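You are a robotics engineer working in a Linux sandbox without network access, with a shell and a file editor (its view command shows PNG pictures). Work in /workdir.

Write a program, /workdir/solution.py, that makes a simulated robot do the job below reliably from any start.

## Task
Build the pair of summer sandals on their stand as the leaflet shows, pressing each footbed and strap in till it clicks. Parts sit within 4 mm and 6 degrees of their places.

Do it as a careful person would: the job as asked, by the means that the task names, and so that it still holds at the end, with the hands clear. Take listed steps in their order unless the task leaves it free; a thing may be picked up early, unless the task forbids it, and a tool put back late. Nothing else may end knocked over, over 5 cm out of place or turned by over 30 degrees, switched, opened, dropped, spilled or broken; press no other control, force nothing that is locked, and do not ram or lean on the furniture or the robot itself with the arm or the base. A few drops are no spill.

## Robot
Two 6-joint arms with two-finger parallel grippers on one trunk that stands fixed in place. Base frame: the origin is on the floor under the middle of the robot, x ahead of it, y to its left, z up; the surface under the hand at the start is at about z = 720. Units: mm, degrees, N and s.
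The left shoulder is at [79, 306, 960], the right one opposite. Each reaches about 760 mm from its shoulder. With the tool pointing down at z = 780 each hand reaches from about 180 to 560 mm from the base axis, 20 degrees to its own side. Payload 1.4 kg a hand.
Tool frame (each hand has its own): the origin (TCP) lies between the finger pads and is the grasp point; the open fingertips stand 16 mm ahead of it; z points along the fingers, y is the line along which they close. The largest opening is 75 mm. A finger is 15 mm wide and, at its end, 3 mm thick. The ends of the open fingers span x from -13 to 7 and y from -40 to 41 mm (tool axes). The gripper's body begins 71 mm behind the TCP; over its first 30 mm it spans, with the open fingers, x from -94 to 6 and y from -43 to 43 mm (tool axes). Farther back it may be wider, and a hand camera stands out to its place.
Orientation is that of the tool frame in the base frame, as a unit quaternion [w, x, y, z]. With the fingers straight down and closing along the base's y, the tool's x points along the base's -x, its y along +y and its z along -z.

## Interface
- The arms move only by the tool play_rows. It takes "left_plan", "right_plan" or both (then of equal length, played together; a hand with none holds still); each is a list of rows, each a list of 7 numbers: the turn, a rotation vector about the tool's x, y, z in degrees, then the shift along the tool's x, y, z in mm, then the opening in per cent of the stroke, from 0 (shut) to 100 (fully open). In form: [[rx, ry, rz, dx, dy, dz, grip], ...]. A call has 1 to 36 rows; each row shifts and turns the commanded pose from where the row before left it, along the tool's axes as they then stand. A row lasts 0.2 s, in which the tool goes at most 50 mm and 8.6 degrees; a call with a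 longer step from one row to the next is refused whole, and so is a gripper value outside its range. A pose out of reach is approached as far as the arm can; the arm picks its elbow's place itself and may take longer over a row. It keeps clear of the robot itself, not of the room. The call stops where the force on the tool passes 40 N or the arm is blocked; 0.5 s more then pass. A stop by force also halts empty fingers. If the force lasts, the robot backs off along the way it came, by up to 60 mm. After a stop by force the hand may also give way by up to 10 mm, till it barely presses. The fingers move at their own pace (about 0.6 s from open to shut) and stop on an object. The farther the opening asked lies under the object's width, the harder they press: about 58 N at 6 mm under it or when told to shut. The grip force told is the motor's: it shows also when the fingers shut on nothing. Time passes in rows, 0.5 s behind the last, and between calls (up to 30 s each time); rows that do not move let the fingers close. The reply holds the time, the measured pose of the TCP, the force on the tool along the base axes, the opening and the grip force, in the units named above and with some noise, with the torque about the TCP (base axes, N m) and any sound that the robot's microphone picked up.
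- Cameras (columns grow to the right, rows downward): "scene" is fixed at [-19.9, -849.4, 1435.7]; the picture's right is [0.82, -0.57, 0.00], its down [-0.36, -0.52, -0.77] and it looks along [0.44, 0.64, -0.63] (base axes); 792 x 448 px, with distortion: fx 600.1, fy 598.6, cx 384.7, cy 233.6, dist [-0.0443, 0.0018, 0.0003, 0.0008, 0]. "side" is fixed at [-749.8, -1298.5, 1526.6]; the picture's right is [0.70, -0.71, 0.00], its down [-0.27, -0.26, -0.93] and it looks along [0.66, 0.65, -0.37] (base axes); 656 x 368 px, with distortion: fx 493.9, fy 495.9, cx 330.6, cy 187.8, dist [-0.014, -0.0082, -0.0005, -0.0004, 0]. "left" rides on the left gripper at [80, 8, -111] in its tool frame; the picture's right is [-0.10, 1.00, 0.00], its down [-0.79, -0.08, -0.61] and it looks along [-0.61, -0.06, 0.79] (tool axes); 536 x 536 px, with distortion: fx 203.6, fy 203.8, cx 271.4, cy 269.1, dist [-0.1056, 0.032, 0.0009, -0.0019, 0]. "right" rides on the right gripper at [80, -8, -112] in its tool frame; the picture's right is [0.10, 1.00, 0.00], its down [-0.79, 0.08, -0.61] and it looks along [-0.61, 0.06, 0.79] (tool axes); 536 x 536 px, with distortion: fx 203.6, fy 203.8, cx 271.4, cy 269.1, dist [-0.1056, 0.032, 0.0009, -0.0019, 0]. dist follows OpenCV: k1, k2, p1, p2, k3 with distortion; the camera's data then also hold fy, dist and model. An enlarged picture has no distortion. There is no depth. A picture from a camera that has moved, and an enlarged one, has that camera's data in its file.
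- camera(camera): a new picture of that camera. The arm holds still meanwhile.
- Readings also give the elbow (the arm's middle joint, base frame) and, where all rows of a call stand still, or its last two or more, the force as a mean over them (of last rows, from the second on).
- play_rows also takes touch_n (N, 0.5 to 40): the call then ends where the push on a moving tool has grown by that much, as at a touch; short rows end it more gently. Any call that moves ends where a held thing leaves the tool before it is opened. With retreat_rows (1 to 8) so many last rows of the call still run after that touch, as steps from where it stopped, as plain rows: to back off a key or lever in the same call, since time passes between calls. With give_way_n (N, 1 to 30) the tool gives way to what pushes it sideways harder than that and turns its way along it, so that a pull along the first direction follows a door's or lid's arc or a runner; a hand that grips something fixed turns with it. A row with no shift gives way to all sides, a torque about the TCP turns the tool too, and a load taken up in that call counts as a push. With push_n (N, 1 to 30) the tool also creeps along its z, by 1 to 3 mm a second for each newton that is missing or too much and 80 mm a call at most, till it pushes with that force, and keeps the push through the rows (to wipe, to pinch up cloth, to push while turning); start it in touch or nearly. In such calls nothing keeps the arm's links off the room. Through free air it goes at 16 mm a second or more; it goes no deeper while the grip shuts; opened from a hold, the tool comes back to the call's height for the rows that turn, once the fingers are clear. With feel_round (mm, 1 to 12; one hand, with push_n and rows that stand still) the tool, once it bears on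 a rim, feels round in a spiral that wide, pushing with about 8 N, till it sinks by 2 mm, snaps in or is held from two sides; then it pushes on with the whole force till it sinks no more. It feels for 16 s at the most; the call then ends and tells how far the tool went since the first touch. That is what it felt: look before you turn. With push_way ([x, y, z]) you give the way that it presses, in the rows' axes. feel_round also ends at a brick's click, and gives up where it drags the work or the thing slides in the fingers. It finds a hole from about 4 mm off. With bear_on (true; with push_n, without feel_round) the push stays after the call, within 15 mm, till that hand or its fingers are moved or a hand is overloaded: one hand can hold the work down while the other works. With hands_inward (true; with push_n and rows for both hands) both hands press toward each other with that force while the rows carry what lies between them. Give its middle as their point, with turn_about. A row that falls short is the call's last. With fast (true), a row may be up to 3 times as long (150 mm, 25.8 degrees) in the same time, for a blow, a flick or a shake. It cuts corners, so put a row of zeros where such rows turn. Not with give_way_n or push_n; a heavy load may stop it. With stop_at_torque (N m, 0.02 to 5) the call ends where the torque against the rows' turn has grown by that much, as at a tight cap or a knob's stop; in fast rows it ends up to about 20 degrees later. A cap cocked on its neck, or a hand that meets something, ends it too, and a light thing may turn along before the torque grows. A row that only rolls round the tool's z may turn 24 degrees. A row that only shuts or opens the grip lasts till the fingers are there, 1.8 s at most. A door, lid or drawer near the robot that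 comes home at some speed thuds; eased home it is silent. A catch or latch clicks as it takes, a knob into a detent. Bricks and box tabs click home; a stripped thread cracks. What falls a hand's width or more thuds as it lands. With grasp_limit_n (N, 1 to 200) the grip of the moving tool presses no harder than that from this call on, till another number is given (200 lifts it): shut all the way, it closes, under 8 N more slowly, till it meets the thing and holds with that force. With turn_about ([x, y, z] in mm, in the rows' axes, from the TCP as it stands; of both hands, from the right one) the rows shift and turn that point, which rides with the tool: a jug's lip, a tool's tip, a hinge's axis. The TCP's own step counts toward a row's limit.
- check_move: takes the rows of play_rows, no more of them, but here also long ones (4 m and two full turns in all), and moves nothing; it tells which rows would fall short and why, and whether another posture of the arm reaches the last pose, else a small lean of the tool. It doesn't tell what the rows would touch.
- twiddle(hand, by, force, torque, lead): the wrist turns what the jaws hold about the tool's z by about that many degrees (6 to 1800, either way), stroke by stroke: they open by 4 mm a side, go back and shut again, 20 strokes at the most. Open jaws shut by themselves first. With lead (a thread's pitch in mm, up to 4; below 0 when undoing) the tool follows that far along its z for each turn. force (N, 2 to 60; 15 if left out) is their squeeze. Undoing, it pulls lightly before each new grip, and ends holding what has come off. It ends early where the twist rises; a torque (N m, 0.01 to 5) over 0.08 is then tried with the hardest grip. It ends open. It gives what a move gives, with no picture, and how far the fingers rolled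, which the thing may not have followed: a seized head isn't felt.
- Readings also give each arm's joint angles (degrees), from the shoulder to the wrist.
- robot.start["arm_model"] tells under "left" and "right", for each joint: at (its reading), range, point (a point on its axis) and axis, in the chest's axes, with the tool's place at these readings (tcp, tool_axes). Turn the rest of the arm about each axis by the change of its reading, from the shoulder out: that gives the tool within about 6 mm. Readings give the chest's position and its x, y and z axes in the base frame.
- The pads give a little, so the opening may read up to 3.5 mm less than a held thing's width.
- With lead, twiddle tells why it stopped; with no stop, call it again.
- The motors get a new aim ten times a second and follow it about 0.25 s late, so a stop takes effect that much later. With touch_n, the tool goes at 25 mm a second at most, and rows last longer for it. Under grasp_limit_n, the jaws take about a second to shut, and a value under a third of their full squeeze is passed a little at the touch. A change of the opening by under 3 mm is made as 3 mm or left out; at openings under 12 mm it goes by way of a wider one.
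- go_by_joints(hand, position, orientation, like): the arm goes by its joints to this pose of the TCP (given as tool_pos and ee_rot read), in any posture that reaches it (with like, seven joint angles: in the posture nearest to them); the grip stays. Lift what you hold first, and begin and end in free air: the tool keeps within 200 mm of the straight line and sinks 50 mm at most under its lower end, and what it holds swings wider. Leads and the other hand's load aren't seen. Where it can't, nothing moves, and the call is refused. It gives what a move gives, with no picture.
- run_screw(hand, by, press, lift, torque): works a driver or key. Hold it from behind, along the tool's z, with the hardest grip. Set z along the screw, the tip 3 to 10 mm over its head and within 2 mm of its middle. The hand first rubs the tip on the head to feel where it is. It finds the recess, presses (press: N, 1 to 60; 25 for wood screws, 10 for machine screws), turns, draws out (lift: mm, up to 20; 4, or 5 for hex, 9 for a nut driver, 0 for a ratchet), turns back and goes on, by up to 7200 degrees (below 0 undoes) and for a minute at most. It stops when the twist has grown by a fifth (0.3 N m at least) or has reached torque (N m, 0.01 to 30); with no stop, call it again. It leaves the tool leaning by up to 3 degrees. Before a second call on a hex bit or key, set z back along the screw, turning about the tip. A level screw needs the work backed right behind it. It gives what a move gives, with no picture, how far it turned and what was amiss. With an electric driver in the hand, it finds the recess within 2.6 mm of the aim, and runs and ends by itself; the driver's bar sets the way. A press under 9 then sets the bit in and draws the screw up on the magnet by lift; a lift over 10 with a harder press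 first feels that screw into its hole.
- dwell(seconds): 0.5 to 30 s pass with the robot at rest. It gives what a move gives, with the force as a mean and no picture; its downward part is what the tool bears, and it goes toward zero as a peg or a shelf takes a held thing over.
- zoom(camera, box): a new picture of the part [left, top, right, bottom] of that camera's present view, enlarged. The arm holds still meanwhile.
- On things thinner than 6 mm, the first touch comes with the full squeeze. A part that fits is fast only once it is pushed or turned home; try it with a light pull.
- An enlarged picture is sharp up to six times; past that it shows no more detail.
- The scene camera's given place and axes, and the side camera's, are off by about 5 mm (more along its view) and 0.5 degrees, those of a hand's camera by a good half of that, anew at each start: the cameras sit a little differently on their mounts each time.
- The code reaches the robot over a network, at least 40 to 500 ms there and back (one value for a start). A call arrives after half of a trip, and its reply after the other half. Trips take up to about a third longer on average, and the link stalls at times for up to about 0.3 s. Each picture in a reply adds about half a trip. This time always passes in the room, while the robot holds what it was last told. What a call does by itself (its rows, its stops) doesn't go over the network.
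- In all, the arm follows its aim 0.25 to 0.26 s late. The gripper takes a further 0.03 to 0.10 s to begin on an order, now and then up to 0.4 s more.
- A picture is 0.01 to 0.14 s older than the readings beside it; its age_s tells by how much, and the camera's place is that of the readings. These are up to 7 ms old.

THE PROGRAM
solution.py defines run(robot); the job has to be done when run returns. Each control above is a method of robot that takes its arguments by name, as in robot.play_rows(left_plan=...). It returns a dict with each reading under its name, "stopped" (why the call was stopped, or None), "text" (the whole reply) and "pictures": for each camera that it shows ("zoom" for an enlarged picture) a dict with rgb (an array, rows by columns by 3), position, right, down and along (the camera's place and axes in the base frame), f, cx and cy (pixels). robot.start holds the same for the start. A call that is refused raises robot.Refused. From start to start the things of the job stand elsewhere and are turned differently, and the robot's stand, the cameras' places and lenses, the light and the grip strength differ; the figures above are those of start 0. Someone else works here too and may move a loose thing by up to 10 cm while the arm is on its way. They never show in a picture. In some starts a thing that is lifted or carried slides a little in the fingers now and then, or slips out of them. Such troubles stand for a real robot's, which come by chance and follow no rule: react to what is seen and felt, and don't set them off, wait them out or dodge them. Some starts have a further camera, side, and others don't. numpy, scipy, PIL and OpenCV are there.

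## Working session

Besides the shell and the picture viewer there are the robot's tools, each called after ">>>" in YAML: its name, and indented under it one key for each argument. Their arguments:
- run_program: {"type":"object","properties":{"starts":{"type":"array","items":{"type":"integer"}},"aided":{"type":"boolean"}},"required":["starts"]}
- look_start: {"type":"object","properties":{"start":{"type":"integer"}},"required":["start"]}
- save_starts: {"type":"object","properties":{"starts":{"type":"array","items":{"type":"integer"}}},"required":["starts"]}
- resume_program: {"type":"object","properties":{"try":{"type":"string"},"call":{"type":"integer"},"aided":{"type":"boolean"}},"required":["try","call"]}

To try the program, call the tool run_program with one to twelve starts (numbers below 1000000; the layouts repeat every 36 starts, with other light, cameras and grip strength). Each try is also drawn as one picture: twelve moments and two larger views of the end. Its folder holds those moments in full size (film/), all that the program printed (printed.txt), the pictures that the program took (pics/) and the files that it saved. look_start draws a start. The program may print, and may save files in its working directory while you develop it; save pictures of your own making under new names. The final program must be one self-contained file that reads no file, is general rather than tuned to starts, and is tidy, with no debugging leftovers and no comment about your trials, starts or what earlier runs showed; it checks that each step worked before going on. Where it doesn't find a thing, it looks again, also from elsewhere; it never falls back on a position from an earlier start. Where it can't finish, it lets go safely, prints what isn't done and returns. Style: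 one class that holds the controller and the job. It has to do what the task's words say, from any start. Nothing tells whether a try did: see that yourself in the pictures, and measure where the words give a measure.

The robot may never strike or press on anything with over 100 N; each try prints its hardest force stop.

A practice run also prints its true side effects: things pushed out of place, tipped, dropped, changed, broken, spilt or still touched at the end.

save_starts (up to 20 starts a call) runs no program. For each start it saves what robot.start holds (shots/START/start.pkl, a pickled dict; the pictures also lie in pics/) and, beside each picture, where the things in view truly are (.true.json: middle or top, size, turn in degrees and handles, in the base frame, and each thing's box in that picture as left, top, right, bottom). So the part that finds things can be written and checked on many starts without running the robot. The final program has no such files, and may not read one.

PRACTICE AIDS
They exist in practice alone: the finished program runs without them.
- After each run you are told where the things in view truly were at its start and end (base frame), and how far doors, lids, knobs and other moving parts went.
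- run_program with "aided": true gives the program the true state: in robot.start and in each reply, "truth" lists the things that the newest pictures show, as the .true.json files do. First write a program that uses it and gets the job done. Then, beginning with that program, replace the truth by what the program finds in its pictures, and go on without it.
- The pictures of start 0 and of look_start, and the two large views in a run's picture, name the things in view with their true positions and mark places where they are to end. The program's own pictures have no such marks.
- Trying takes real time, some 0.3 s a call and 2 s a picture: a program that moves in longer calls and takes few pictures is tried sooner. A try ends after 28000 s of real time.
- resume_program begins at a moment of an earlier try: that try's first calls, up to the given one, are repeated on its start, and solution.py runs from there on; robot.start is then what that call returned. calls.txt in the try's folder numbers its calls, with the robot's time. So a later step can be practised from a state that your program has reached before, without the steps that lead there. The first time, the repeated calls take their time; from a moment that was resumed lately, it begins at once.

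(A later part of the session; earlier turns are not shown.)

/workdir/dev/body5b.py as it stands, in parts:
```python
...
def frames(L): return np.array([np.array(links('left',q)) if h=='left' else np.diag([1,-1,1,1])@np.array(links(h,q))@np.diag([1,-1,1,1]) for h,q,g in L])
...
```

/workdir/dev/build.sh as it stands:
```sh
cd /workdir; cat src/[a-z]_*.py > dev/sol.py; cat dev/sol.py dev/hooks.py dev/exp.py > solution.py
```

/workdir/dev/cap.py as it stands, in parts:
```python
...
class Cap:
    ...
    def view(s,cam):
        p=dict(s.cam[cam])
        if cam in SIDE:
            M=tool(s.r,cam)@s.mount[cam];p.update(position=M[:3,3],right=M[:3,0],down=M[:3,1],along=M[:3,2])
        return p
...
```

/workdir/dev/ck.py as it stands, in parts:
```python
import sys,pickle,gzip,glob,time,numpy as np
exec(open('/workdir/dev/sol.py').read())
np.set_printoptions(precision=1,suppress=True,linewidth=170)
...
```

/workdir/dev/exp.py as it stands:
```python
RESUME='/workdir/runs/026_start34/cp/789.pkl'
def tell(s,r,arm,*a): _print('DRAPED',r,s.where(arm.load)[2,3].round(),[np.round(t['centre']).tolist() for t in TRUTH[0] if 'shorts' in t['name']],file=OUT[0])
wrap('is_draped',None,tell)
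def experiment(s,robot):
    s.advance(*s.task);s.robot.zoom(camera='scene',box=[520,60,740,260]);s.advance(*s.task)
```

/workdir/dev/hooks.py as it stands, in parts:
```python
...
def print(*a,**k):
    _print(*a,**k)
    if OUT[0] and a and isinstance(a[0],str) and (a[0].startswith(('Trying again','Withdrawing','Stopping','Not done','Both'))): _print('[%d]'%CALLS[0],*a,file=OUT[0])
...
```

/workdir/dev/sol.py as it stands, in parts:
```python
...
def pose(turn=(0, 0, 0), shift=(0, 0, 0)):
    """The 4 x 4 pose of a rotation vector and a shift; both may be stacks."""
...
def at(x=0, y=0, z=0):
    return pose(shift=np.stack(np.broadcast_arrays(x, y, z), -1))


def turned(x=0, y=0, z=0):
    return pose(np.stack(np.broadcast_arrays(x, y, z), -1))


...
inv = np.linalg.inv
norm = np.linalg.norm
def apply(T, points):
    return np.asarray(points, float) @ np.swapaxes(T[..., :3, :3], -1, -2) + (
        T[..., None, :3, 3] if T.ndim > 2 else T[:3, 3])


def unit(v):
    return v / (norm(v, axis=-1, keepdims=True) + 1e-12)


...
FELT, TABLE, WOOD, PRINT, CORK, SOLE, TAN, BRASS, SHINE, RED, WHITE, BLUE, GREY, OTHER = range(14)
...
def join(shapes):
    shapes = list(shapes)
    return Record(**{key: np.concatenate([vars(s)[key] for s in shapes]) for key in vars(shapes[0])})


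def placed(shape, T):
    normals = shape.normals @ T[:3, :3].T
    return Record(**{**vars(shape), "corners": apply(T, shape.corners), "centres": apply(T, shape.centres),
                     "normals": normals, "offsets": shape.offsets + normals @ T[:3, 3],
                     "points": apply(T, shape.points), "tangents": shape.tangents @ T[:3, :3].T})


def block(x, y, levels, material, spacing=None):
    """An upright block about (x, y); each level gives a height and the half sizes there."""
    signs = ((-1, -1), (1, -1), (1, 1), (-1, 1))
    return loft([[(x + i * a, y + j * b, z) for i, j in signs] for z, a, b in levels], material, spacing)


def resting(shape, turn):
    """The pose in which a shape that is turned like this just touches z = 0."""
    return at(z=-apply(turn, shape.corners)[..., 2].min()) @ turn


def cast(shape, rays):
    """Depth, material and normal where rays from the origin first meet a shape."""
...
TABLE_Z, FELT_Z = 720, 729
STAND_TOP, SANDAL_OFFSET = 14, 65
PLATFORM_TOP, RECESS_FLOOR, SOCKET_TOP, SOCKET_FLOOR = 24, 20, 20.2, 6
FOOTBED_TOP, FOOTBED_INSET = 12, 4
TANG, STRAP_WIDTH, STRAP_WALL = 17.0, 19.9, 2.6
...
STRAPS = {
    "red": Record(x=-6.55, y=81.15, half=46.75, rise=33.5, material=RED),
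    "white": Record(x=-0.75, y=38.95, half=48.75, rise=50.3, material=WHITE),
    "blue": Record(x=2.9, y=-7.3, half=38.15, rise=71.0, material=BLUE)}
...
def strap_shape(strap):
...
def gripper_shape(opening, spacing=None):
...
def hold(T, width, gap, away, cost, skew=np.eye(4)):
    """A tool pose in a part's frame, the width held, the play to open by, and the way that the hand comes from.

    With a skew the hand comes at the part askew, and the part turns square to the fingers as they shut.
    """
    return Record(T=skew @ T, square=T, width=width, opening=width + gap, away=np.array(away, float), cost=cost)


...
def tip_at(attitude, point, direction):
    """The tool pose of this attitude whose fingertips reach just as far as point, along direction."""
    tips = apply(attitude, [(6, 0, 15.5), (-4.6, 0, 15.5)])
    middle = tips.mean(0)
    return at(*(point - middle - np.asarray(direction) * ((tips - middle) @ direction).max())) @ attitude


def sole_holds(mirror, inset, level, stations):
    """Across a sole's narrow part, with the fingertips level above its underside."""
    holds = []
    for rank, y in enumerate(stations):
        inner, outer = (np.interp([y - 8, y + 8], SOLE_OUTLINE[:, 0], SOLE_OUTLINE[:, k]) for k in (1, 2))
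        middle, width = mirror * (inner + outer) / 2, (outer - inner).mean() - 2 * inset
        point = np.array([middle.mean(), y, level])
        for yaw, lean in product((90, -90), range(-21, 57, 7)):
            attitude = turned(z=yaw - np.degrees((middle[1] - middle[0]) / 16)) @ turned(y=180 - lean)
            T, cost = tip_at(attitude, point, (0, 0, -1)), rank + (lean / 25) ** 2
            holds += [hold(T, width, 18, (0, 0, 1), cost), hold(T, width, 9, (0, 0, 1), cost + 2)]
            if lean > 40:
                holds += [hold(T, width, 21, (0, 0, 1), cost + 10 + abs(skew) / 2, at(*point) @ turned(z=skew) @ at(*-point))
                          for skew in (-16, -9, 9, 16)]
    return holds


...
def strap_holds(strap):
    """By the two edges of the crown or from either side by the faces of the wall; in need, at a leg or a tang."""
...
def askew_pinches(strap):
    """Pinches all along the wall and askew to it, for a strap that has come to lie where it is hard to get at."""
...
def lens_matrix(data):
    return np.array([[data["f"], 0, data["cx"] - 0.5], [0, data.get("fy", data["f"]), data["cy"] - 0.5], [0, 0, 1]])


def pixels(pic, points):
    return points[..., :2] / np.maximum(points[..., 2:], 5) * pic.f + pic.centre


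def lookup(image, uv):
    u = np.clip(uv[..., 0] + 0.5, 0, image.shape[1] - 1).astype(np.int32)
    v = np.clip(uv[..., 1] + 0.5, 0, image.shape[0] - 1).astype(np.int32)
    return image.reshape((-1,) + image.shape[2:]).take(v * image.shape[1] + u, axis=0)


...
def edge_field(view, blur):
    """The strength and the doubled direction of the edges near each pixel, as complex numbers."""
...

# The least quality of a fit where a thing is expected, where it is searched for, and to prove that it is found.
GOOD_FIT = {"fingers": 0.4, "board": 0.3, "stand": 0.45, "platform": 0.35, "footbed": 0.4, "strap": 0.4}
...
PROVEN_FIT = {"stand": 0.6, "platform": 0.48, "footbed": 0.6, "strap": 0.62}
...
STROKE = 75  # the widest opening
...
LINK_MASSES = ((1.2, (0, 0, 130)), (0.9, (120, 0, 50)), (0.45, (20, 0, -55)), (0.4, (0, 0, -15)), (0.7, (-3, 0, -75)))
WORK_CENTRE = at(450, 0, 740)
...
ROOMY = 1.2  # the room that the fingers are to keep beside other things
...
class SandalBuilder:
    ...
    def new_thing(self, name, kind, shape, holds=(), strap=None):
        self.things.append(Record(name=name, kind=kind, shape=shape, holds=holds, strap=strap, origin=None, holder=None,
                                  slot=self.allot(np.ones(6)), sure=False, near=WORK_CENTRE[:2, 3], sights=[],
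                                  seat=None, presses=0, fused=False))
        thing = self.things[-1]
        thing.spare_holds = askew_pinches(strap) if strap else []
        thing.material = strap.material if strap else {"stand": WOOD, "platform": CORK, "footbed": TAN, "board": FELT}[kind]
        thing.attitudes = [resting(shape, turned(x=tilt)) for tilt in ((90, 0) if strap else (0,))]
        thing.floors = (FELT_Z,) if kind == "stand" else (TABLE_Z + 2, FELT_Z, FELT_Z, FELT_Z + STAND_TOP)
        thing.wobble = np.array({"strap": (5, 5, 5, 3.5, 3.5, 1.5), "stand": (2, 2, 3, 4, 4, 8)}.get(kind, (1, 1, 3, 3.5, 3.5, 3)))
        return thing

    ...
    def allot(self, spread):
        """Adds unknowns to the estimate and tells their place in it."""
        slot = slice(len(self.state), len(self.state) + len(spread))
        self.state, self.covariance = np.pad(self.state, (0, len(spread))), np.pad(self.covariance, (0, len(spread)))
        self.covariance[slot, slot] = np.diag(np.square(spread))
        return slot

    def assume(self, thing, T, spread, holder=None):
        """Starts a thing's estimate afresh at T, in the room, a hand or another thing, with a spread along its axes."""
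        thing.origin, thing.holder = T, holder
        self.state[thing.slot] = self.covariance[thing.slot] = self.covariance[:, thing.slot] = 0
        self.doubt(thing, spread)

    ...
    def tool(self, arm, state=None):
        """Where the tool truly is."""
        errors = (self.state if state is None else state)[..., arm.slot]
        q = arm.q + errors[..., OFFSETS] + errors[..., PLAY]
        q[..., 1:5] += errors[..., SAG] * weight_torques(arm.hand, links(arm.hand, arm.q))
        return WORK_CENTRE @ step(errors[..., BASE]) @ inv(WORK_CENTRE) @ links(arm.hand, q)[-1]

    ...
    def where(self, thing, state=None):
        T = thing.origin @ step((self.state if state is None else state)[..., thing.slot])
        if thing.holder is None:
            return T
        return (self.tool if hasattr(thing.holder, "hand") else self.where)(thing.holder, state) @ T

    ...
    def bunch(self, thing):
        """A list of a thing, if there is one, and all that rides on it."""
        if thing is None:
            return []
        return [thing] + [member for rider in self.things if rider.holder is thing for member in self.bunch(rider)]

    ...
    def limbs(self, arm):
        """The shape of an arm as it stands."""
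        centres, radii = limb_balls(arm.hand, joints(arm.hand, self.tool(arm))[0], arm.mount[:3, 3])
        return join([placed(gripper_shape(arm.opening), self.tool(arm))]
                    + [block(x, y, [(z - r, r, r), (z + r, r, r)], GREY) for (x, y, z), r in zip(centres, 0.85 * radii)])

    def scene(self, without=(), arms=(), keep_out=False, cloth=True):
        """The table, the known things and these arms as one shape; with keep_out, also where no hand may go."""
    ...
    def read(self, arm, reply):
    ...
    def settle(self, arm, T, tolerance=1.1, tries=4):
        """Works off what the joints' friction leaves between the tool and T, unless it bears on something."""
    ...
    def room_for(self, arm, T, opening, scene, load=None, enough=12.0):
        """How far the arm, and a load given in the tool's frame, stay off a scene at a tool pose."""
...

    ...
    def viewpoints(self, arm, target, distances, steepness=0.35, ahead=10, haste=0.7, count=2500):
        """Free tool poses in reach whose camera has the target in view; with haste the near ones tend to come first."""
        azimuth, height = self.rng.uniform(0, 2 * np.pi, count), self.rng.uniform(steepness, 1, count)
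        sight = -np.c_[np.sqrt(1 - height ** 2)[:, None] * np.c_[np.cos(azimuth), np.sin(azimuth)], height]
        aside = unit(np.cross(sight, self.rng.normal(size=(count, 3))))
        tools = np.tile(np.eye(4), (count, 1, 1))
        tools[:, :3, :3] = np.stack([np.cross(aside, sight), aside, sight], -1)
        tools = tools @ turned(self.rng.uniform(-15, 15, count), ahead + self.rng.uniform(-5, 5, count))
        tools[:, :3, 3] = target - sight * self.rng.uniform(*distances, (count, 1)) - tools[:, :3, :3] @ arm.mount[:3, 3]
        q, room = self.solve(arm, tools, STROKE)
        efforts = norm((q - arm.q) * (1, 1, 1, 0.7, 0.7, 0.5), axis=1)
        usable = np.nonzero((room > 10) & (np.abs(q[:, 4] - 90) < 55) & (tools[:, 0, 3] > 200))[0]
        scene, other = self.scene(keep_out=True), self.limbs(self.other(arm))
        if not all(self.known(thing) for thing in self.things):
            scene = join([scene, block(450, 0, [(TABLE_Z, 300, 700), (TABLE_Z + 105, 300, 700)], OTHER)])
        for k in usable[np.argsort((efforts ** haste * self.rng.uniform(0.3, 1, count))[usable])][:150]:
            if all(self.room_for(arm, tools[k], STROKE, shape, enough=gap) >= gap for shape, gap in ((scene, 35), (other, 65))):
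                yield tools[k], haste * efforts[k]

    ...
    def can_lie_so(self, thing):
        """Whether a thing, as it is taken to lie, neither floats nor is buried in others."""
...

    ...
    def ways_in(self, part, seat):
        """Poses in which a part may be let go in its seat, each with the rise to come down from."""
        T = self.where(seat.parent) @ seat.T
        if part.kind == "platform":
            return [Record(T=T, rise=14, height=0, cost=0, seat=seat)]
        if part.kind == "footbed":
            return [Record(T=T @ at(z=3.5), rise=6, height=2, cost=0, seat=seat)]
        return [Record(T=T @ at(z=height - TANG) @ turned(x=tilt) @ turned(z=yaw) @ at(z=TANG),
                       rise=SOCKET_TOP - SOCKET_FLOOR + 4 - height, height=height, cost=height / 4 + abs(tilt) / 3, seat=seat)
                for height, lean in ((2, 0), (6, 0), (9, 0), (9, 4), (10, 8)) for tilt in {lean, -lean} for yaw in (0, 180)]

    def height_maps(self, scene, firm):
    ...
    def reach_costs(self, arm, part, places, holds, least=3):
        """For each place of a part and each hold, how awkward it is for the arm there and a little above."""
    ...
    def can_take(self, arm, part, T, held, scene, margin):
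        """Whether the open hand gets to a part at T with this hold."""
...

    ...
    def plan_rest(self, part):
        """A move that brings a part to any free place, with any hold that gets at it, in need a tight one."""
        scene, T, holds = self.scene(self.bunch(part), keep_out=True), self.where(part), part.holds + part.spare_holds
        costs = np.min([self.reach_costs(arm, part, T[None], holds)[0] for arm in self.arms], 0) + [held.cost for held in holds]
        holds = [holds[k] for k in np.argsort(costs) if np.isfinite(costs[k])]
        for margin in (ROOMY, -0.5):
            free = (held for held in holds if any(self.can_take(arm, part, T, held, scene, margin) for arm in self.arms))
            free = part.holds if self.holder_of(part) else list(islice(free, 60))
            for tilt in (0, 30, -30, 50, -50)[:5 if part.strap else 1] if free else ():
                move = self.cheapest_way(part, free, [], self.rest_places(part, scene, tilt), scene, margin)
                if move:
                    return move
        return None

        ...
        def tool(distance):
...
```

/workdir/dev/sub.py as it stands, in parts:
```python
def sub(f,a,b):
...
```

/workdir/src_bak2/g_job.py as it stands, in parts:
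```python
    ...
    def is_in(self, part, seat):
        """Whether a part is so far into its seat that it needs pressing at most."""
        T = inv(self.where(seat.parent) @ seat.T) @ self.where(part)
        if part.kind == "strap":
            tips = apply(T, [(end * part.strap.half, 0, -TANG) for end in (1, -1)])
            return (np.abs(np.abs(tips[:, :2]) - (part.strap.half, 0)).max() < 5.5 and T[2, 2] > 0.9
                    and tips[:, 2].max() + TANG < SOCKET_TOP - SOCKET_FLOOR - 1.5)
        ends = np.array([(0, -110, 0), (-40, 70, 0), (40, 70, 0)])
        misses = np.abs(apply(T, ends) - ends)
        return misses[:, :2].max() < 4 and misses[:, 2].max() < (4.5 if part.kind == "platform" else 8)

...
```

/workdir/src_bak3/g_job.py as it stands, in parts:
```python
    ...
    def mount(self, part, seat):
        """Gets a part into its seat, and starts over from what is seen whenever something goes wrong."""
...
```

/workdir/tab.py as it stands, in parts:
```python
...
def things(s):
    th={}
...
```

```bash
cd /workdir; cat src/g_job.py
```

```text
    # ------------------------------------------------------------------------- handling

    def grip(self, arm, part, held):
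        """Goes to a part, looks at it closely and grips it."""
        def tool(distance):
            return self.where(part) @ at(*(held.away * distance)) @ held.T
        self.park(self.other(arm))
        self.travel(arm, tool(HOVER), STROKE if self.can_open(arm, tool(HOVER)) else held.opening)
        self.doubt(part, (1, 1, 1, 1, 1, 1))
        part.sure = False
        if not self.look(arm, part):
            raise RuntimeError(f"the {part.name} isn't where it was")
        if not self.can_take(arm, part, self.where(part), held, self.scene([part]), -0.8):
            raise RuntimeError(f"there is no room for the fingers at the {part.name}")
        arm.grip = 100 * held.opening / STROKE
        self.slide(arm, tool(22))
        self.settle(arm, tool(22), 1.5, 3)
        if self.slide(arm, tool(1), 6, touch_n=8) and apart(self.tool(arm), tool(0))[1] > 4:
            self.distrust(arm)
            raise RuntimeError(f"the fingers met something on their way to the {part.name}")
        self.settle(arm, tool(0), 1.3, 3)
        slip = numbers(inv(tool(0)) @ self.tool(arm)) * (0, 1, 0, 1, 0, 1)
        self.set_opening(arm, 0)
        if not max(held.width - 4.5, 1.2) < arm.opening < held.width + 3.5:
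            self.set_opening(arm, held.opening)
            self.withdraw(arm, HOVER * self.where(part)[:3, :3] @ held.away)
            self.forget(part)
            raise RuntimeError(f"the fingers missed the {part.name}")
        arm.load, arm.held, part.sure = part, held, True
        self.assume(part, inv(held.square @ step(slip)), (1.5, 1.5, 1.5, 1, 0.7, 1), arm)

    def take(self, arm, part, held):
        self.grip(arm, part, held)
        self.withdraw(arm, (0, 0, 40), 6)
        self.doubt(part, 0.5 * SLIDE)
        self.look(arm, part)
        points = apply(self.where(part), part.shape.points)
        for heap in self.heaps if part.strap else ():
            if clearance(heap.wide, points - (0, 0, 40), enough=30) < 30 and self.is_draped(arm):
                self.shed_cloth(arm, (points.mean(0) + 2 * heap.wide.centres.mean(0))[:2] / 3)

    def shed_cloth(self, arm, place):
        """Shakes a strap over a place, with its far edge and its free leg downward, till the cloth on it drops off."""
        held = at(z=-arm.load.strap.rise) @ self.hold_in(arm).T
        attitude = turned(x=-35 * np.sign(held[1, 2])) @ turned(y=-15 * np.sign(held[0, 3]))
        tools = at(*place, TABLE_Z + 235) @ turned(z=np.arange(0, 360, 10)) @ attitude @ held
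        q, room = self.solve(arm, tools)
        T = tools[np.argmin(norm(q - arm.q, axis=1) + 100 * np.maximum(12 - room, 0))]
        self.travel(arm, T)
        for rise in range(0, 70, 5):
            if not self.is_draped(arm, (-18, -9, 0, 9, 18)):
                return
            self.play(arm, self.aim(arm, at(z=rise + np.array([-30, -60, -60, 70, 70, 35, 0])) @ T), fast=True)

    def straighten(self, arm, platform, held, seat):
        """Slides a platform that lies a little off its place onto it."""
        self.grip(arm, platform, held)
        self.inspect(self.other(arm), platform)
        for _ in range(3):
            self.watch([self.other(arm), arm], platform, self.stand, 0.3)
            if self.misses(platform, seat)[0] < 1.2:
                break
            self.settle(arm, self.where(self.stand) @ seat.T @ at(z=1) @ inv(self.where(platform)) @ self.tool(arm), 0.8, 2)
        self.release(arm, np.array([0, 0, 1]), held.opening)
        self.recheck([self.other(arm), arm], platform)

    def watch(self, eyes, part, base, slide):
        """Looks with these arms at a held part and at what it goes into."""
        self.doubt(part, slide * SLIDE)
        if not any([self.look(eye, base) for eye in eyes]):
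            self.stand.sure = base.sure = False
            raise RuntimeError(f"the {base.name} isn't where it was")
        if not any([self.look(eye, part) for eye in eyes]):
            raise RuntimeError(f"can't see how the {part.name} sits in the fingers")

    def put(self, arm, goal):
        """Brings the held part down to its goal, with the other hand's camera on a seat, and lets go."""
        part, seat = arm.load, goal.seat
        base, eyes = (seat.parent, [arm, self.other(arm)]) if seat else (self.board, [arm])
        within = inv(self.where(base)) @ goal.T

        def tool(rise):
            return at(z=rise) @ self.where(base) @ within @ inv(self.where(part)) @ self.tool(arm)
        self.park(self.other(arm))
        self.travel(arm, tool(goal.rise + 20))
        self.doubt(part, SLIDE)
        self.look(arm, part)
        if seat:
            self.look(arm, self.stand)
            self.inspect(eyes[1], part)
            self.watch(eyes, part, base, 0)
        T, held, scene = self.where(base) @ within, self.hold_in(arm), self.scene(self.bunch(part))
        if not self.can_leave(arm, T, held, scene, -2):
            raise RuntimeError(f"the {part.name} can't be put down as it is held")
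        wider = max(extra for extra in (0, 6, 12) if not extra or self.can_leave(arm, T, held, scene, 1, extra))
        for attempt in range(5):
            self.slide(arm, tool(goal.rise))
            self.settle(arm, tool(goal.rise))
            if seat:
                self.watch(eyes, part, base, 0.3)
                self.settle(arm, tool(goal.rise))
            if not self.slide(arm, tool(-3), 3, touch_n=8):
                self.settle(arm, tool(-1.5), 2)
            if not seat:
                break
            if base is not self.stand:
                self.doubt(base, SHIFT)
            self.watch(eyes, part, base, 0.5)
            if self.has_clicked(seat) or self.is_in(part, seat, goal.height + 2.5 + attempt):
                break
        else:
            raise RuntimeError(f"the {part.name} doesn't go in")
        self.release(arm, way_out(T, held), held.opening + wider)
        if not seat:
            self.assume(part, self.where(base) @ within, (2, 2, 2, 2, 2, 1.5))
        elif base is self.stand:
            self.assume(part, seat.T, (2, 2, 1, 1.5, 1.5, 2), base)
        else:
            self.assume(part, seat.T @ at(z=2), (2, 2, 1, 1, 1, 2), base)
            self.recheck(eyes, base)
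        part.sure = any([self.look(eye, part) for eye in eyes])

    def recheck(self, eyes, platform):
        """Looks whether a platform that has been worked on still lies where it did."""
        self.doubt(platform, SHIFT)
        for eye in eyes:
            self.look(eye, self.stand)
        platform.sure = any([self.look(eye, platform) for eye in eyes])

    def release(self, arm, away, opening):
        """Lets go of the load and takes the hand clear of it."""
        part, arm.load = arm.load, None
        self.assume(part, self.where(part), JUMP / 2)
        part.sure = False
        if arm.force[2] > BEARING:
            self.relax(arm)
        self.set_opening(arm, opening)
        self.withdraw(arm, CLEAR * away, 6)
        self.withdraw(arm, (0, 0, 30))
        if self.can_open(arm, self.tool(arm)):
            self.set_opening(arm, STROKE)

    def has_clicked(self, seat):
        return seat.parent is not self.stand and self.clicks > seat.clicks

    def misses(self, part, seat):
        """How far a part is beside and above its seat."""
        T, marks = inv(self.where(seat.parent) @ seat.T) @ self.where(part), np.array([(0, -110, 0), (-40, 70, 0), (40, 70, 0)])
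        if part.strap:
            T, marks = T @ turned(z=180 * (T[0, 0] < 0)), np.array([(end * part.strap.half, 0, -TANG) for end in (1, -1)])
        inner = marks * (0.3 if part.kind == "platform" else 1)
        above = np.abs(apply(T, marks)[:, 2] - marks[:, 2]).max() if T[2, 2] > 0.9 else np.inf
        return norm((apply(T, inner) - inner)[:, :2], axis=1).max(), above

    def is_in(self, part, seat, height=np.inf):
        """Whether a part is so far into its seat that it needs pressing at most, and no higher than height."""
        return all(self.misses(part, seat) < np.minimum(SEAT_PLAY[part.kind], (np.inf, height)))

    def press(self, part, spot, platform):
        """Presses straight down on a spot of a part with the shut fingertips. Tells whether it clicked."""
        spot, scene, options = apply(self.where(part), spot), self.scene([part], keep_out=True), []
        for arm, yaw, lean in product(self.arms, range(-80, 81, 20), range(-10, 51, 10)):
            T = tip_at(turned(z=yaw) @ turned(y=180 - lean), spot, (0, 0, -1))
            room = self.solve(arm, at(z=[25, 0]) @ T, 0)[1].min()
            if room > 3:
                options.append((40 / room + (lean / 20) ** 2 + apart(self.tool(arm), T)[1] / 300, arm, T))
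        for _, arm, T in sorted(options, key=lambda option: option[0]):
            if self.is_free(arm, at(z=[25, -7]) @ T, 0, scene, 1):
                break
        else:
            raise RuntimeError(f"no hand gets at the {part.name}")
        T = inv(self.where(part)) @ T
        self.park(self.other(arm))
        above = at(z=30) @ self.where(part) @ T
        self.travel(arm, above, STROKE if self.can_open(arm, above) else 0)
        self.look(arm, self.stand)
        self.look(arm, part)
        T, clicks, arm.grip = self.where(part) @ T, self.clicks, 0
        self.slide(arm, at(z=8) @ T, 4)
        self.settle(arm, at(z=8) @ T, 2, 3)
        self.slide(arm, T, 4)
        q = joints(arm.hand, arm.command)[0]
        heights = links(arm.hand, q + 0.01 * np.eye(7, 6, -1))[-1][:, 2] @ (0, 0, 15.5, 1)
        give = (heights[0] - heights[1:]) / np.radians(0.01) / 1000 / JOINT_STIFFNESS
        for force in range(8, 50, 5):
            # Each soft joint is aimed past the spot by what it gives, so that the push goes straight down.
            stopped = self.play(arm, links(arm.hand, q + np.outer((force - 2.5, force, force), give))[-1])
            if stopped or self.clicks > clicks or arm.force[2] > 33 or norm((self.tool(arm) - T)[:2, 3]) > 9:
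                break
        self.play(arm, links(arm.hand, q + np.outer((0.5 * force, 0), give))[-1])
        self.slide(arm, at(z=30) @ T)
        if self.can_open(arm, self.tool(arm)):
            self.set_opening(arm, STROKE)
        self.recheck([arm], platform)
        return self.clicks > clicks

    def back_off(self):
        """Takes the hands off whatever they are at."""
        for arm in self.arms:
            with suppress(*self.troubles):
                self.relax(arm)
                tool = self.tool(arm)
                if self.room_for(arm, tool, arm.opening, self.scene(self.bunch(arm.load)), enough=20) < 20:
                    if arm.load is None:
                        self.withdraw(arm, -30 * tool[:3, 2])
                    self.withdraw(arm, (0, 0, 35))

    # ------------------------------------------------------------------------- the job

    def has_shifted(self, platform):
        """Whether a platform has left its place on the stand. If it seems so, two more looks decide."""
        if not self.is_in(platform, platform.seat):
            platform.sure = False
            self.locate(platform)
        return not self.is_in(platform, platform.seat)

    def keep_order(self, wanted=None):
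        """Makes sure of things in doubt, and moves a shifted platform toward its place. Tells whether all was well.

        A loose part that can't be found may lie under another, so the search for it is put off till it is wanted.
        """
        things = [thing for thing in self.things if thing is wanted or not thing.put_off]
        if not all(thing.sure for thing in things):
            self.set_down()
        for thing in [thing for thing in things if not thing.sure]:
            thing.put_off = False
            try:
                self.locate(thing)
            except LookupError:
                if thing is wanted or thing is self.stand or thing.seat:
                    raise
                thing.put_off = True
        hands_free = all(arm.load is None for arm in self.arms)
        for platform in [thing for thing in self.things if thing.kind == "platform" and thing.seat]:
            if self.holder_of(platform) or hands_free and self.has_shifted(platform):
                self.move(platform, platform.seat)
                return False
        return True

    def advance(self, part, seat):
        """Does the next thing toward getting a part into its seat. Tells whether it is there."""
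        if self.has_clicked(seat) and not self.holder_of(part) and part.seat is None:
            self.fuse(part, seat)
        if not self.keep_order(part):
            return False
        if part.seat is seat:
            seat.done = True
        elif self.holder_of(part) or not self.is_in(part, seat) or part.presses == 3:
            self.move(part, seat)
        elif part.kind == "platform":
            self.assume(part, inv(self.where(self.stand)) @ self.where(part), (0.2, 0.2, 0.5, 1, 1, 0.3), self.stand)
            part.seat = seat
        else:
            part.presses += 1
            spot = (0, 0, part.strap.rise + STRAP_WALL / 2) if part.strap else (0, (-20, 50, -70)[part.presses - 1], FOOTBED_TOP)
            if not self.press(part, spot, seat.parent):
                part.sure = False
                raise RuntimeError(f"the {part.name} didn't click")
        return seat.done

    def move(self, part, seat):
        """Takes a part up or puts it down, as the cheapest way into its seat asks; failing that, to any other place."""
        in_hand = self.holder_of(part)
        move = self.plan(part, seat) or self.plan_rest(part)
        if move is None:
            # Once the part has been looked at again, the hand may come near enough to cloth to brush its hem.
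            part.sure, self.brushing = bool(in_hand), True
            raise RuntimeError(f"no way to bring the {part.name} to its place")
        if in_hand:
            part.presses = 0
            self.put(move.arm, move.goal)
            return
        move.held.cost += 2
        if part.kind == "platform" and move.goal.seat and np.all(np.less(self.misses(part, seat), (8, 3))):
            self.straighten(move.arm, part, move.held, seat)
        else:
            self.take(move.arm, part, move.held)

    def set_down(self):
        """Lays whatever is held on a free place."""
        for arm in self.arms:
            move = self.plan_rest(arm.load) if arm.load is not None else None
            if move:
                self.put(arm, move.goal)

    def persist(self, action, *arguments):
        """Repeats an action till it reports success, and goes on from what is seen whenever something goes wrong."""
        failures = 0
        for _ in range(50):
            try:
                if action(*arguments):
                    return
            except self.troubles as trouble:
                print(f"Trying again: {trouble}")
                failures += 1
                self.back_off()
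                if failures == 20:
                    break
                if failures % 4 == 3:
                    with suppress(*self.troubles):
                        self.set_down()
        raise RuntimeError("too many tries have failed")

    def withdraw_hands(self):
        """Lays down what is held and parks the arms."""
        for _ in range(4):
            self.back_off()
            try:
                self.set_down()
                for arm in self.arms:
                    if arm.load is not None:
                        self.slide(arm, at(z=TABLE_Z - self.tool(arm)[2, 3]) @ self.tool(arm), 4, touch_n=5)
                        self.release(arm, -self.tool(arm)[:3, 2], arm.held.opening)
                    self.park(arm)
                return
            except self.troubles as trouble:
                print(f"Withdrawing: {trouble}")

    def build(self):
        checked = False
        try:
            self.persist(self.survey)
            for seats in self.steps:
                while not all(seat.done for seat in seats):
                    part, seat = self.choose([seat for seat in seats if not seat.done])
                    seat.clicks = self.clicks
                    self.persist(self.advance, part, seat)
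                    self.brushing = False
            for thing in self.things:
                thing.sure = thing.kind != "platform"
            self.persist(self.keep_order)
            checked = True
        except (LookupError, *self.troubles) as trouble:
            print(f"Stopping: {trouble}")
        self.withdraw_hands()
        missing = [f"{seat.name} ({seat.side} sandal)" for seats in self.steps for seat in seats if not seat.done]
        print("Both sandals are built." if checked else "Not done: " + ", ".join(missing + ["the last check"]))


def run(robot):
    SandalBuilder(robot).build()
```

```bash
cd /workdir; cp -r src src_bak7; grep -n '.\{121,\}' src/*.py; cat dev/sub.py
```

```text
src/b_shapes.py:112:    shapes = [block(0, 0, [(-9, 440, 165), (-0.1, 440, 165)], WOOD, 25), block(0, 0, [(-1, 435, 160), (0, 435, 160)], FELT, 25)]
src/b_shapes.py:190:                holds += [hold(T, width, 21, (0, 0, 1), cost + 10 + abs(skew) / 2, at(*point) @ turned(z=skew) @ at(*-point))
src/b_shapes.py:199:    return tip_at(wall @ turned(y=-swing), point + (0, depth, 0) + wall[:3, 0] * 6 * np.tan(np.radians(18 - swing)), (0, 1, 0))
src/b_shapes.py:208:            holds.append(hold(T @ turned(y=180 - lean) @ at(5, 0, -4), STRAP_WIDTH, 14, T[:3, 2], (lean / 30) ** 2 + 20 * (k != 6)))
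src/c_vision.py:52:    (depth_a, stuff_a, normal_a), (depth_b, stuff_b, normal_b) = (cast(scene, unit(points + s * aside)) for s in (1, -1))
src/c_vision.py:203:        parts = cv2.GaussianBlur(np.dstack([doubled.real, doubled.imag, np.abs(doubled)]).astype(np.float32), (0, 0), blur)
src/c_vision.py:215:        free &= (norm(marks - marks[chosen[-1]], axis=1) > gap) | (poses[order, :2, 1] @ poses[order[chosen[-1]], :2, 1] < -0.5)
src/c_vision.py:230:        agreement = (lookup(edge_field(view, blur), pixels(view, points)) * (normals[..., 0] - 1j * normals[..., 1]) ** 2).real
src/d_control.py:38:        for outside in ([x - 159, abs(y) - 426, abs(z - 825.5) - 28.5], [np.hypot(x - 60, abs(y) - 300) - 57, z - 1025]):
src/d_control.py:48:    return np.stack([sum((np.cross(centres[k] - frames[j][..., :3, 3], (0, 0, -0.00981 * LINK_MASSES[k][0])) * axis).sum(-1)
src/d_control.py:68:            seats = [(platform, self.stand, at(mirror * SANDAL_OFFSET, 0, STAND_TOP)), (footbed, platform, at(z=RECESS_FLOOR))]
src/d_control.py:69:            seats += [(self.new_thing(f"{colour} strap", "strap", strap_shape(strap), strap_holds(strap), strap), platform,
src/d_control.py:76:        arm = Record(hand=hand, lens=lens, slot=self.allot(ARM_SPREAD), q=None, grip=100.0, load=None, held=None, bumps=0)
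src/d_control.py:89:        thing.material = strap.material if strap else {"stand": WOOD, "platform": CORK, "footbed": TAN, "board": FELT}[kind]
src/d_control.py:92:        thing.wobble = np.array({"strap": (5, 5, 5, 3.5, 3.5, 1.5), "stand": (2, 2, 3, 4, 4, 8)}.get(kind, (1, 1, 3, 3.5, 3.5, 3)))
src/d_control.py:198:                    + [block(x, y, [(z - r, r, r), (z + r, r, r)], GREY) for (x, y, z), r in zip(centres, 0.85 * radii)])
src/e_seeing.py:13:        uv = cv2.projectPoints(points, np.zeros(3), np.zeros(3), lens_matrix(lens), np.array(lens["dist"], float))[0][:, 0]
src/e_seeing.py:21:        """Finds a thing's pose in a picture from where the arm stands. Takes in a good fit and tells its quality, else 0."""
src/e_seeing.py:67:        tools[:, :3, 3] = target - sight * self.rng.uniform(*distances, (count, 1)) - tools[:, :3, :3] @ arm.mount[:3, 3]
src/e_seeing.py:75:            if all(self.room_for(arm, tools[k], STROKE, shape, enough=gap) >= gap for shape, gap in ((scene, 35), (other, 65))):
src/e_seeing.py:129:            thing.sure = all(best) and np.mean(best) > PROVEN_FIT[thing.kind] and (not is_part or self.can_lie_so(thing))
src/e_seeing.py:185:            turns = Rotation.random(10, self.rng).as_rotvec(degrees=True) if thing.strap else self.rng.normal(0, 8, (3, 3))
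src/e_seeing.py:186:            attitudes, floors = attitudes + [resting(thing.shape, T) for T in pose(turns)], floors + (FELT_Z + 38, FELT_Z + 46)
src/e_seeing.py:193:            T, shown = view.camera @ result.Z, lookup(view.seen, pixels(view, apply(result.Z, thing.shape.points))).mean()
src/e_seeing.py:202:            self.assume(thing, at(*place) @ turned(z=np.degrees(np.arctan2(*best[1::-1, 0]))), (0.1, 0.1, 5, 25, 25, 0.2))
src/f_plan.py:12:                       rise=SOCKET_TOP - SOCKET_FLOOR + 4 - height, height=height, cost=height / 4 + abs(tilt) / 3, seat=seat)
src/f_plan.py:13:                for height, lean in ((2, 0), (6, 0), (9, 0), (9, 4), (10, 8)) for tilt in {lean, -lean} for yaw in (0, 180)]
src/f_plan.py:27:        """Poses in which a part would lie flat and free, or topple from a tilt. A sole needs a floor under its middle."""
src/f_plan.py:31:            attitude = resting(part.shape, turned(x=90 + tilt) @ turned(z=180 * ((inv(self.where(part)) @ top)[1, 3] < 0)))
src/f_plan.py:101:        costs = np.min([self.reach_costs(arm, part, T[None], holds)[0] for arm in self.arms], 0) + [held.cost for held in holds]
src/f_plan.py:104:            free = (held for held in holds if any(self.can_take(arm, part, T, held, scene, margin) for arm in self.arms))
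src/g_job.py:64:            self.settle(arm, self.where(self.stand) @ seat.T @ at(z=1) @ inv(self.where(platform)) @ self.tool(arm), 0.8, 2)
src/g_job.py:149:        T, marks = inv(self.where(seat.parent) @ seat.T) @ self.where(part), np.array([(0, -110, 0), (-40, 70, 0), (40, 70, 0)])
src/g_job.py:151:            T, marks = T @ turned(z=180 * (T[0, 0] < 0)), np.array([(end * part.strap.half, 0, -TANG) for end in (1, -1)])
src/g_job.py:256:            spot = (0, 0, part.strap.rise + STRAP_WALL / 2) if part.strap else (0, (-20, 50, -70)[part.presses - 1], FOOTBED_TOP)
def sub(f,a,b):
    f='/workdir/'+f;s=open(f).read(); assert s.count(a)==1,(f,a,s.count(a)); open(f,'w').write(s.replace(a,b))
```

```bash
cd /workdir; cat > /tmp/tidy.py <<'EOF'
import sys; sys.path.insert(0,'/workdir/dev')
from sub import sub
B,C,D,E,F,G=('src/'+n+'.py' for n in ('b_shapes','c_vision','d_control','e_seeing','f_plan','g_job'))
sub(B,'''WOOD, 25), block(0, 0, [(-1, 435, 160)''','''WOOD, 25),
              block(0, 0, [(-1, 435, 160)''')
sub(B,'''            if lean > 40:
                holds += [hold(T, width, 21, (0, 0, 1), cost + 10 + abs(skew) / 2, at(*point) @ turned(z=skew) @ at(*-point))
                          for skew in (-16, -9, 9, 16)]
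''','''            for angle in (-16, -9, 9, 16) if lean > 40 else ():
                skew = at(*point) @ turned(z=angle) @ at(*-point)
                holds.append(hold(T, width, 21, (0, 0, 1), cost + 10 + abs(angle) / 2, skew))
''')
sub(B,'''    return tip_at(wall @ turned(y=-swing), point + (0, depth, 0) + wall[:3, 0] * 6 * np.tan(np.radians(18 - swing)), (0, 1, 0))
''','''    aside = wall[:3, 0] * 6 * np.tan(np.radians(18 - swing))
    return tip_at(wall @ turned(y=-swing), point + (0, depth, 0) + aside, (0, 1, 0))
''')
sub(B,'''            holds.append(hold(T @ turned(y=180 - lean) @ at(5, 0, -4), STRAP_WIDTH, 14, T[:3, 2], (lean / 30) ** 2 + 20 * (k != 6)))
''','''            cost = (lean / 30) ** 2 + 20 * (k != 6)
            holds.append(hold(T @ turned(y=180 - lean) @ at(5, 0, -4), STRAP_WIDTH, 14, T[:3, 2], cost))
''')
sub(C,'''    (depth_a, stuff_a, normal_a), (depth_b, stuff_b, normal_b) = (cast(scene, unit(points + s * aside)) for s in (1, -1))
''','''    depth_a, stuff_a, normal_a = cast(scene, unit(points + aside))
    depth_b, stuff_b, normal_b = cast(scene, unit(points - aside))
''')
sub(C,'''        parts = cv2.GaussianBlur(np.dstack([doubled.real, doubled.imag, np.abs(doubled)]).astype(np.float32), (0, 0), blur)
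''','''        parts = np.dstack([doubled.real, doubled.imag, np.abs(doubled)]).astype(np.float32)
        parts = cv2.GaussianBlur(parts, (0, 0), blur)
''')
sub(C,'''        free &= (norm(marks - marks[chosen[-1]], axis=1) > gap) | (poses[order, :2, 1] @ poses[order[chosen[-1]], :2, 1] < -0.5)
''','''        opposed = poses[order, :2, 1] @ poses[order[chosen[-1]], :2, 1] < -0.5
        free &= (norm(marks - marks[chosen[-1]], axis=1) > gap) | opposed
''')
sub(C,'''        agreement = (lookup(edge_field(view, blur), pixels(view, points)) * (normals[..., 0] - 1j * normals[..., 1]) ** 2).real
''','''        edges = lookup(edge_field(view, blur), pixels(view, points))
        agreement = (edges * (normals[..., 0] - 1j * normals[..., 1]) ** 2).real
''')
sub(D,'''        for outside in ([x - 159, abs(y) - 426, abs(z - 825.5) - 28.5], [np.hypot(x - 60, abs(y) - 300) - 57, z - 1025]):
''','''        beam = [x - 159, abs(y) - 426, abs(z - 825.5) - 28.5]
        post = [np.hypot(x - 60, abs(y) - 300) - 57, z - 1025]
        for outside in (beam, post):
''')
sub(D,'''    return np.stack([sum((np.cross(centres[k] - frames[j][..., :3, 3], (0, 0, -0.00981 * LINK_MASSES[k][0])) * axis).sum(-1)
                         for k in range(j, 5)) for j, axis in enumerate(axes)], -1)
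''','''    weights = [(0, 0, -0.00981 * mass) for mass, _ in LINK_MASSES]
    return np.stack([sum((np.cross(centres[k] - frames[j][..., :3, 3], weights[k]) * axis).sum(-1) for k in range(j, 5))
                     for j, axis in enumerate(axes)], -1)
''')
sub(D,'''            seats = [(platform, self.stand, at(mirror * SANDAL_OFFSET, 0, STAND_TOP)), (footbed, platform, at(z=RECESS_FLOOR))]
            seats += [(self.new_thing(f"{colour} strap", "strap", strap_shape(strap), strap_holds(strap), strap), platform,
                       at(mirror * strap.x, strap.y, SOCKET_FLOOR + TANG)) for colour, strap in STRAPS.items()]
''','''            seats = [(platform, self.stand, at(mirror * SANDAL_OFFSET, 0, STAND_TOP)),
                     (footbed, platform, at(z=RECESS_FLOOR))]
            for colour, strap in STRAPS.items():
                part = self.new_thing(f"{colour} strap", "strap", strap_shape(strap), strap_holds(strap), strap)
                seats.append((part, platform, at(mirror * strap.x, strap.y, SOCKET_FLOOR + TANG)))
''')
sub(D,'''q=None, grip=100.0, load=None, held=None, bumps=0)''','''q=None, grip=100.0,
                     load=None, held=None, bumps=0)''')
sub(D,'''        self.things.append(Record(name=name, kind=kind, shape=shape, holds=holds, strap=strap, origin=None, holder=None,
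                                  slot=self.allot(np.ones(6)), sure=False, near=WORK_CENTRE[:2, 3], sights=[],
                                  seat=None, presses=0, fused=False, put_off=False))
        thing = self.things[-1]
        thing.spare_holds = askew_pinches(strap) if strap else []
        thing.material = strap.material if strap else {"stand": WOOD, "platform": CORK, "footbed": TAN, "board": FELT}[kind]
''','''        thing = Record(name=name, kind=kind, shape=shape, holds=holds, strap=strap, origin=None, holder=None,
                       slot=self.allot(np.ones(6)), sure=False, near=WORK_CENTRE[:2, 3], sights=[],
                       seat=None, presses=0, fused=False, put_off=False)
        thing.spare_holds = askew_pinches(strap) if strap else []
        thing.material = strap.material if strap else MATERIALS[kind]
''')
sub(D,'''        thing.wobble = np.array({"strap": (5, 5, 5, 3.5, 3.5, 1.5), "stand": (2, 2, 3, 4, 4, 8)}.get(kind, (1, 1, 3, 3.5, 3.5, 3)))
        return thing
''','''        thing.wobble = np.array(WOBBLES.get(kind, (1, 1, 3, 3.5, 3.5, 3)))
        self.things.append(thing)
        return thing
''')
sub(C,'''# The least quality of a fit where''','''MATERIALS = {"stand": WOOD, "platform": CORK, "footbed": TAN, "board": FELT}
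# How far a first guess of a thing's pose in a view from above tends to be off.
WOBBLES = {"strap": (5, 5, 5, 3.5, 3.5, 1.5), "stand": (2, 2, 3, 4, 4, 8)}
# The least quality of a fit where''')
sub(D,'''        return join([placed(gripper_shape(arm.opening), self.tool(arm))]
                    + [block(x, y, [(z - r, r, r), (z + r, r, r)], GREY) for (x, y, z), r in zip(centres, 0.85 * radii)])
''','''        cubes = [block(x, y, [(z - r, r, r), (z + r, r, r)], GREY) for (x, y, z), r in zip(centres, 0.85 * radii)]
        return join([placed(gripper_shape(arm.opening), self.tool(arm))] + cubes)
''')
sub(E,'''        uv = cv2.projectPoints(points, np.zeros(3), np.zeros(3), lens_matrix(lens), np.array(lens["dist"], float))[0][:, 0]
''','''        distortion = np.array(lens["dist"], float)
        uv = cv2.projectPoints(points, np.zeros(3), np.zeros(3), lens_matrix(lens), distortion)[0][:, 0]
''')
sub(E,'''"""Finds a thing's pose in a picture from where the arm stands. Takes in a good fit and tells its quality, else 0."""''',
 '''"""Fits a thing's pose to a picture from where the arm stands. Tells the quality of a good fit, else 0."""''')
sub(E,'''        tools[:, :3, 3] = target - sight * self.rng.uniform(*distances, (count, 1)) - tools[:, :3, :3] @ arm.mount[:3, 3]
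''','''        cameras = target - sight * self.rng.uniform(*distances, (count, 1))
        tools[:, :3, 3] = cameras - tools[:, :3, :3] @ arm.mount[:3, 3]
''')
sub(E,'''        for k in usable[np.argsort((efforts ** haste * self.rng.uniform(0.3, 1, count))[usable])][:150]:
            if all(self.room_for(arm, tools[k], STROKE, shape, enough=gap) >= gap for shape, gap in ((scene, 35), (other, 65))):
''','''        needs = ((scene, 35), (other, 65))
        for k in usable[np.argsort((efforts ** haste * self.rng.uniform(0.3, 1, count))[usable])][:150]:
            if all(self.room_for(arm, tools[k], STROKE, shape, enough=gap) >= gap for shape, gap in needs):
''')
sub(E,'''            thing.sure = all(best) and np.mean(best) > PROVEN_FIT[thing.kind] and (not is_part or self.can_lie_so(thing))
''','''            proven = all(best) and np.mean(best) > PROVEN_FIT[thing.kind]
            thing.sure = proven and (not is_part or self.can_lie_so(thing))
''')
sub(E,'''            turns = Rotation.random(10, self.rng).as_rotvec(degrees=True) if thing.strap else self.rng.normal(0, 8, (3, 3))
            attitudes, floors = attitudes + [resting(thing.shape, T) for T in pose(turns)], floors + (FELT_Z + 38, FELT_Z + 46)
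''','''            turns = (Rotation.random(10, self.rng).as_rotvec(degrees=True) if thing.strap
                     else self.rng.normal(0, 8, (3, 3)))
            attitudes = attitudes + [resting(thing.shape, T) for T in pose(turns)]
            floors = floors + (FELT_Z + 38, FELT_Z + 46)
''')
sub(E,'''            T, shown = view.camera @ result.Z, lookup(view.seen, pixels(view, apply(result.Z, thing.shape.points))).mean()
''','''            T = view.camera @ result.Z
            shown = lookup(view.seen, pixels(view, apply(result.Z, thing.shape.points))).mean()
''')
sub(E,'''            self.assume(thing, at(*place) @ turned(z=np.degrees(np.arctan2(*best[1::-1, 0]))), (0.1, 0.1, 5, 25, 25, 0.2))
''','''            yaw = np.degrees(np.arctan2(best[1, 0], best[0, 0]))
            self.assume(thing, at(*place) @ turned(z=yaw), (0.1, 0.1, 5, 25, 25, 0.2))
''')
sub(F,'''        return [Record(T=T @ at(z=height - TANG) @ turned(x=tilt) @ turned(z=yaw) @ at(z=TANG),
                       rise=SOCKET_TOP - SOCKET_FLOOR + 4 - height, height=height, cost=height / 4 + abs(tilt) / 3, seat=seat)
                for height, lean in ((2, 0), (6, 0), (9, 0), (9, 4), (10, 8)) for tilt in {lean, -lean} for yaw in (0, 180)]
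''','''        return [Record(T=T @ at(z=height - TANG) @ turned(x=tilt) @ turned(z=yaw) @ at(z=TANG), seat=seat,
                       rise=SOCKET_TOP - SOCKET_FLOOR + 4 - height, height=height, cost=height / 4 + abs(tilt) / 3)
                for height, lean in ((2, 0), (6, 0), (9, 0), (9, 4), (10, 8))
                for tilt in {lean, -lean} for yaw in (0, 180)]
''')
sub(F,'''"""Poses in which a part would lie flat and free, or topple from a tilt. A sole needs a floor under its middle."""''',
 '''"""Poses in which a part would lie flat and free, or topple from a tilt. A sole may overhang at its ends."""''')
sub(F,'''            attitude = resting(part.shape, turned(x=90 + tilt) @ turned(z=180 * ((inv(self.where(part)) @ top)[1, 3] < 0)))
''','''            flipped = (inv(self.where(part)) @ top)[1, 3] < 0
            attitude = resting(part.shape, turned(x=90 + tilt) @ turned(z=180 * flipped))
''')
sub(F,'''        scene, T, holds = self.scene(self.bunch(part), keep_out=True), self.where(part), part.holds + part.spare_holds
        costs = np.min([self.reach_costs(arm, part, T[None], holds)[0] for arm in self.arms], 0) + [held.cost for held in holds]
        holds = [holds[k] for k in np.argsort(costs) if np.isfinite(costs[k])]
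        for margin in (ROOMY, -0.5):
            free = (held for held in holds if any(self.can_take(arm, part, T, held, scene, margin) for arm in self.arms))
''','''        scene, T, holds = self.scene(self.bunch(part), keep_out=True), self.where(part), part.holds + part.spare_holds
        costs = np.min([self.reach_costs(arm, part, T[None], holds)[0] for arm in self.arms], 0)
        costs += [held.cost for held in holds]
        holds = [holds[k] for k in np.argsort(costs) if np.isfinite(costs[k])]
        for margin in (ROOMY, -0.5):
            free = (held for held in holds
                    if any(self.can_take(arm, part, T, held, scene, margin) for arm in self.arms))
''')
sub(G,'''            self.settle(arm, self.where(self.stand) @ seat.T @ at(z=1) @ inv(self.where(platform)) @ self.tool(arm), 0.8, 2)
''','''            correction = self.where(self.stand) @ seat.T @ at(z=1) @ inv(self.where(platform))
            self.settle(arm, correction @ self.tool(arm), 0.8, 2)
''')
sub(G,'''        T, marks = inv(self.where(seat.parent) @ seat.T) @ self.where(part), np.array([(0, -110, 0), (-40, 70, 0), (40, 70, 0)])
        if part.strap:
            T, marks = T @ turned(z=180 * (T[0, 0] < 0)), np.array([(end * part.strap.half, 0, -TANG) for end in (1, -1)])
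''','''        T = inv(self.where(seat.parent) @ seat.T) @ self.where(part)
        marks = np.array([(0, -110, 0), (-40, 70, 0), (40, 70, 0)])
        if part.strap:
            T = T @ turned(z=180 * (T[0, 0] < 0))
            marks = np.array([(end * part.strap.half, 0, -TANG) for end in (1, -1)])
''')
sub(G,'''            spot = (0, 0, part.strap.rise + STRAP_WALL / 2) if part.strap else (0, (-20, 50, -70)[part.presses - 1], FOOTBED_TOP)
''','''            spot = ((0, 0, part.strap.rise + STRAP_WALL / 2) if part.strap
                    else (0, (-20, 50, -70)[part.presses - 1], FOOTBED_TOP))
''')
EOF
python3 /tmp/tidy.py; grep -n '.\{121,\}' src/*.py; sh dev/build.sh; cat > dev/unused.py <<'EOF'
import ast,re,collections
src=open('/workdir/dev/sol.py').read(); t=ast.parse(src)
loads=collections.Counter()
for n in ast.walk(t):
    if isinstance(n,ast.Name) and isinstance(n.ctx,ast.Load): loads[n.id]+=1
    if isinstance(n,ast.Attribute) and isinstance(n.ctx,ast.Load): loads[n.attr]+=1
for n in ast.walk(t):
    if isinstance(n,(ast.FunctionDef,)) and not loads[n.name] and n.name not in('run','__init__'): print('unused def',n.name)
    if isinstance(n,(ast.Import,ast.ImportFrom)):
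        for a in n.names:
            if not loads[a.asname or a.name]: print('unused import',a.name)
    if isinstance(n,ast.Name) and isinstance(n.ctx,ast.Store) and not loads[n.id] and n.id!='_': print('unused name',n.id,n.lineno)
    if isinstance(n,ast.Attribute) and isinstance(n.ctx,ast.Store) and not loads[n.attr]: print('unused attr',n.attr,n.lineno)
    if isinstance(n,ast.Call) and getattr(n.func,'id','')=='Record':
        for k in n.keywords:
            if k.arg and not loads[k.arg]: print('unused field',k.arg,n.lineno)
    if isinstance(n,ast.FunctionDef):
        l={m.id for m in ast.walk(n) if isinstance(m,ast.Name) and isinstance(m.ctx,ast.Load)}
        for m in ast.walk(n):
            if isinstance(m,ast.Name) and isinstance(m.ctx,ast.Store) and m.id not in l and m.id!='_': print('unused local',n.name,m.id)
        for a in n.args.args:
            if a.arg not in l: print('unused arg',n.name,a.arg)
EOF
python3 dev/unused.py; cd dev; python3 -c "import sol; print('ok')"
```

```text
unused local gripper_balls body
unused arg linearise self
unused arg room_for self
unused arg detour self
ok
```

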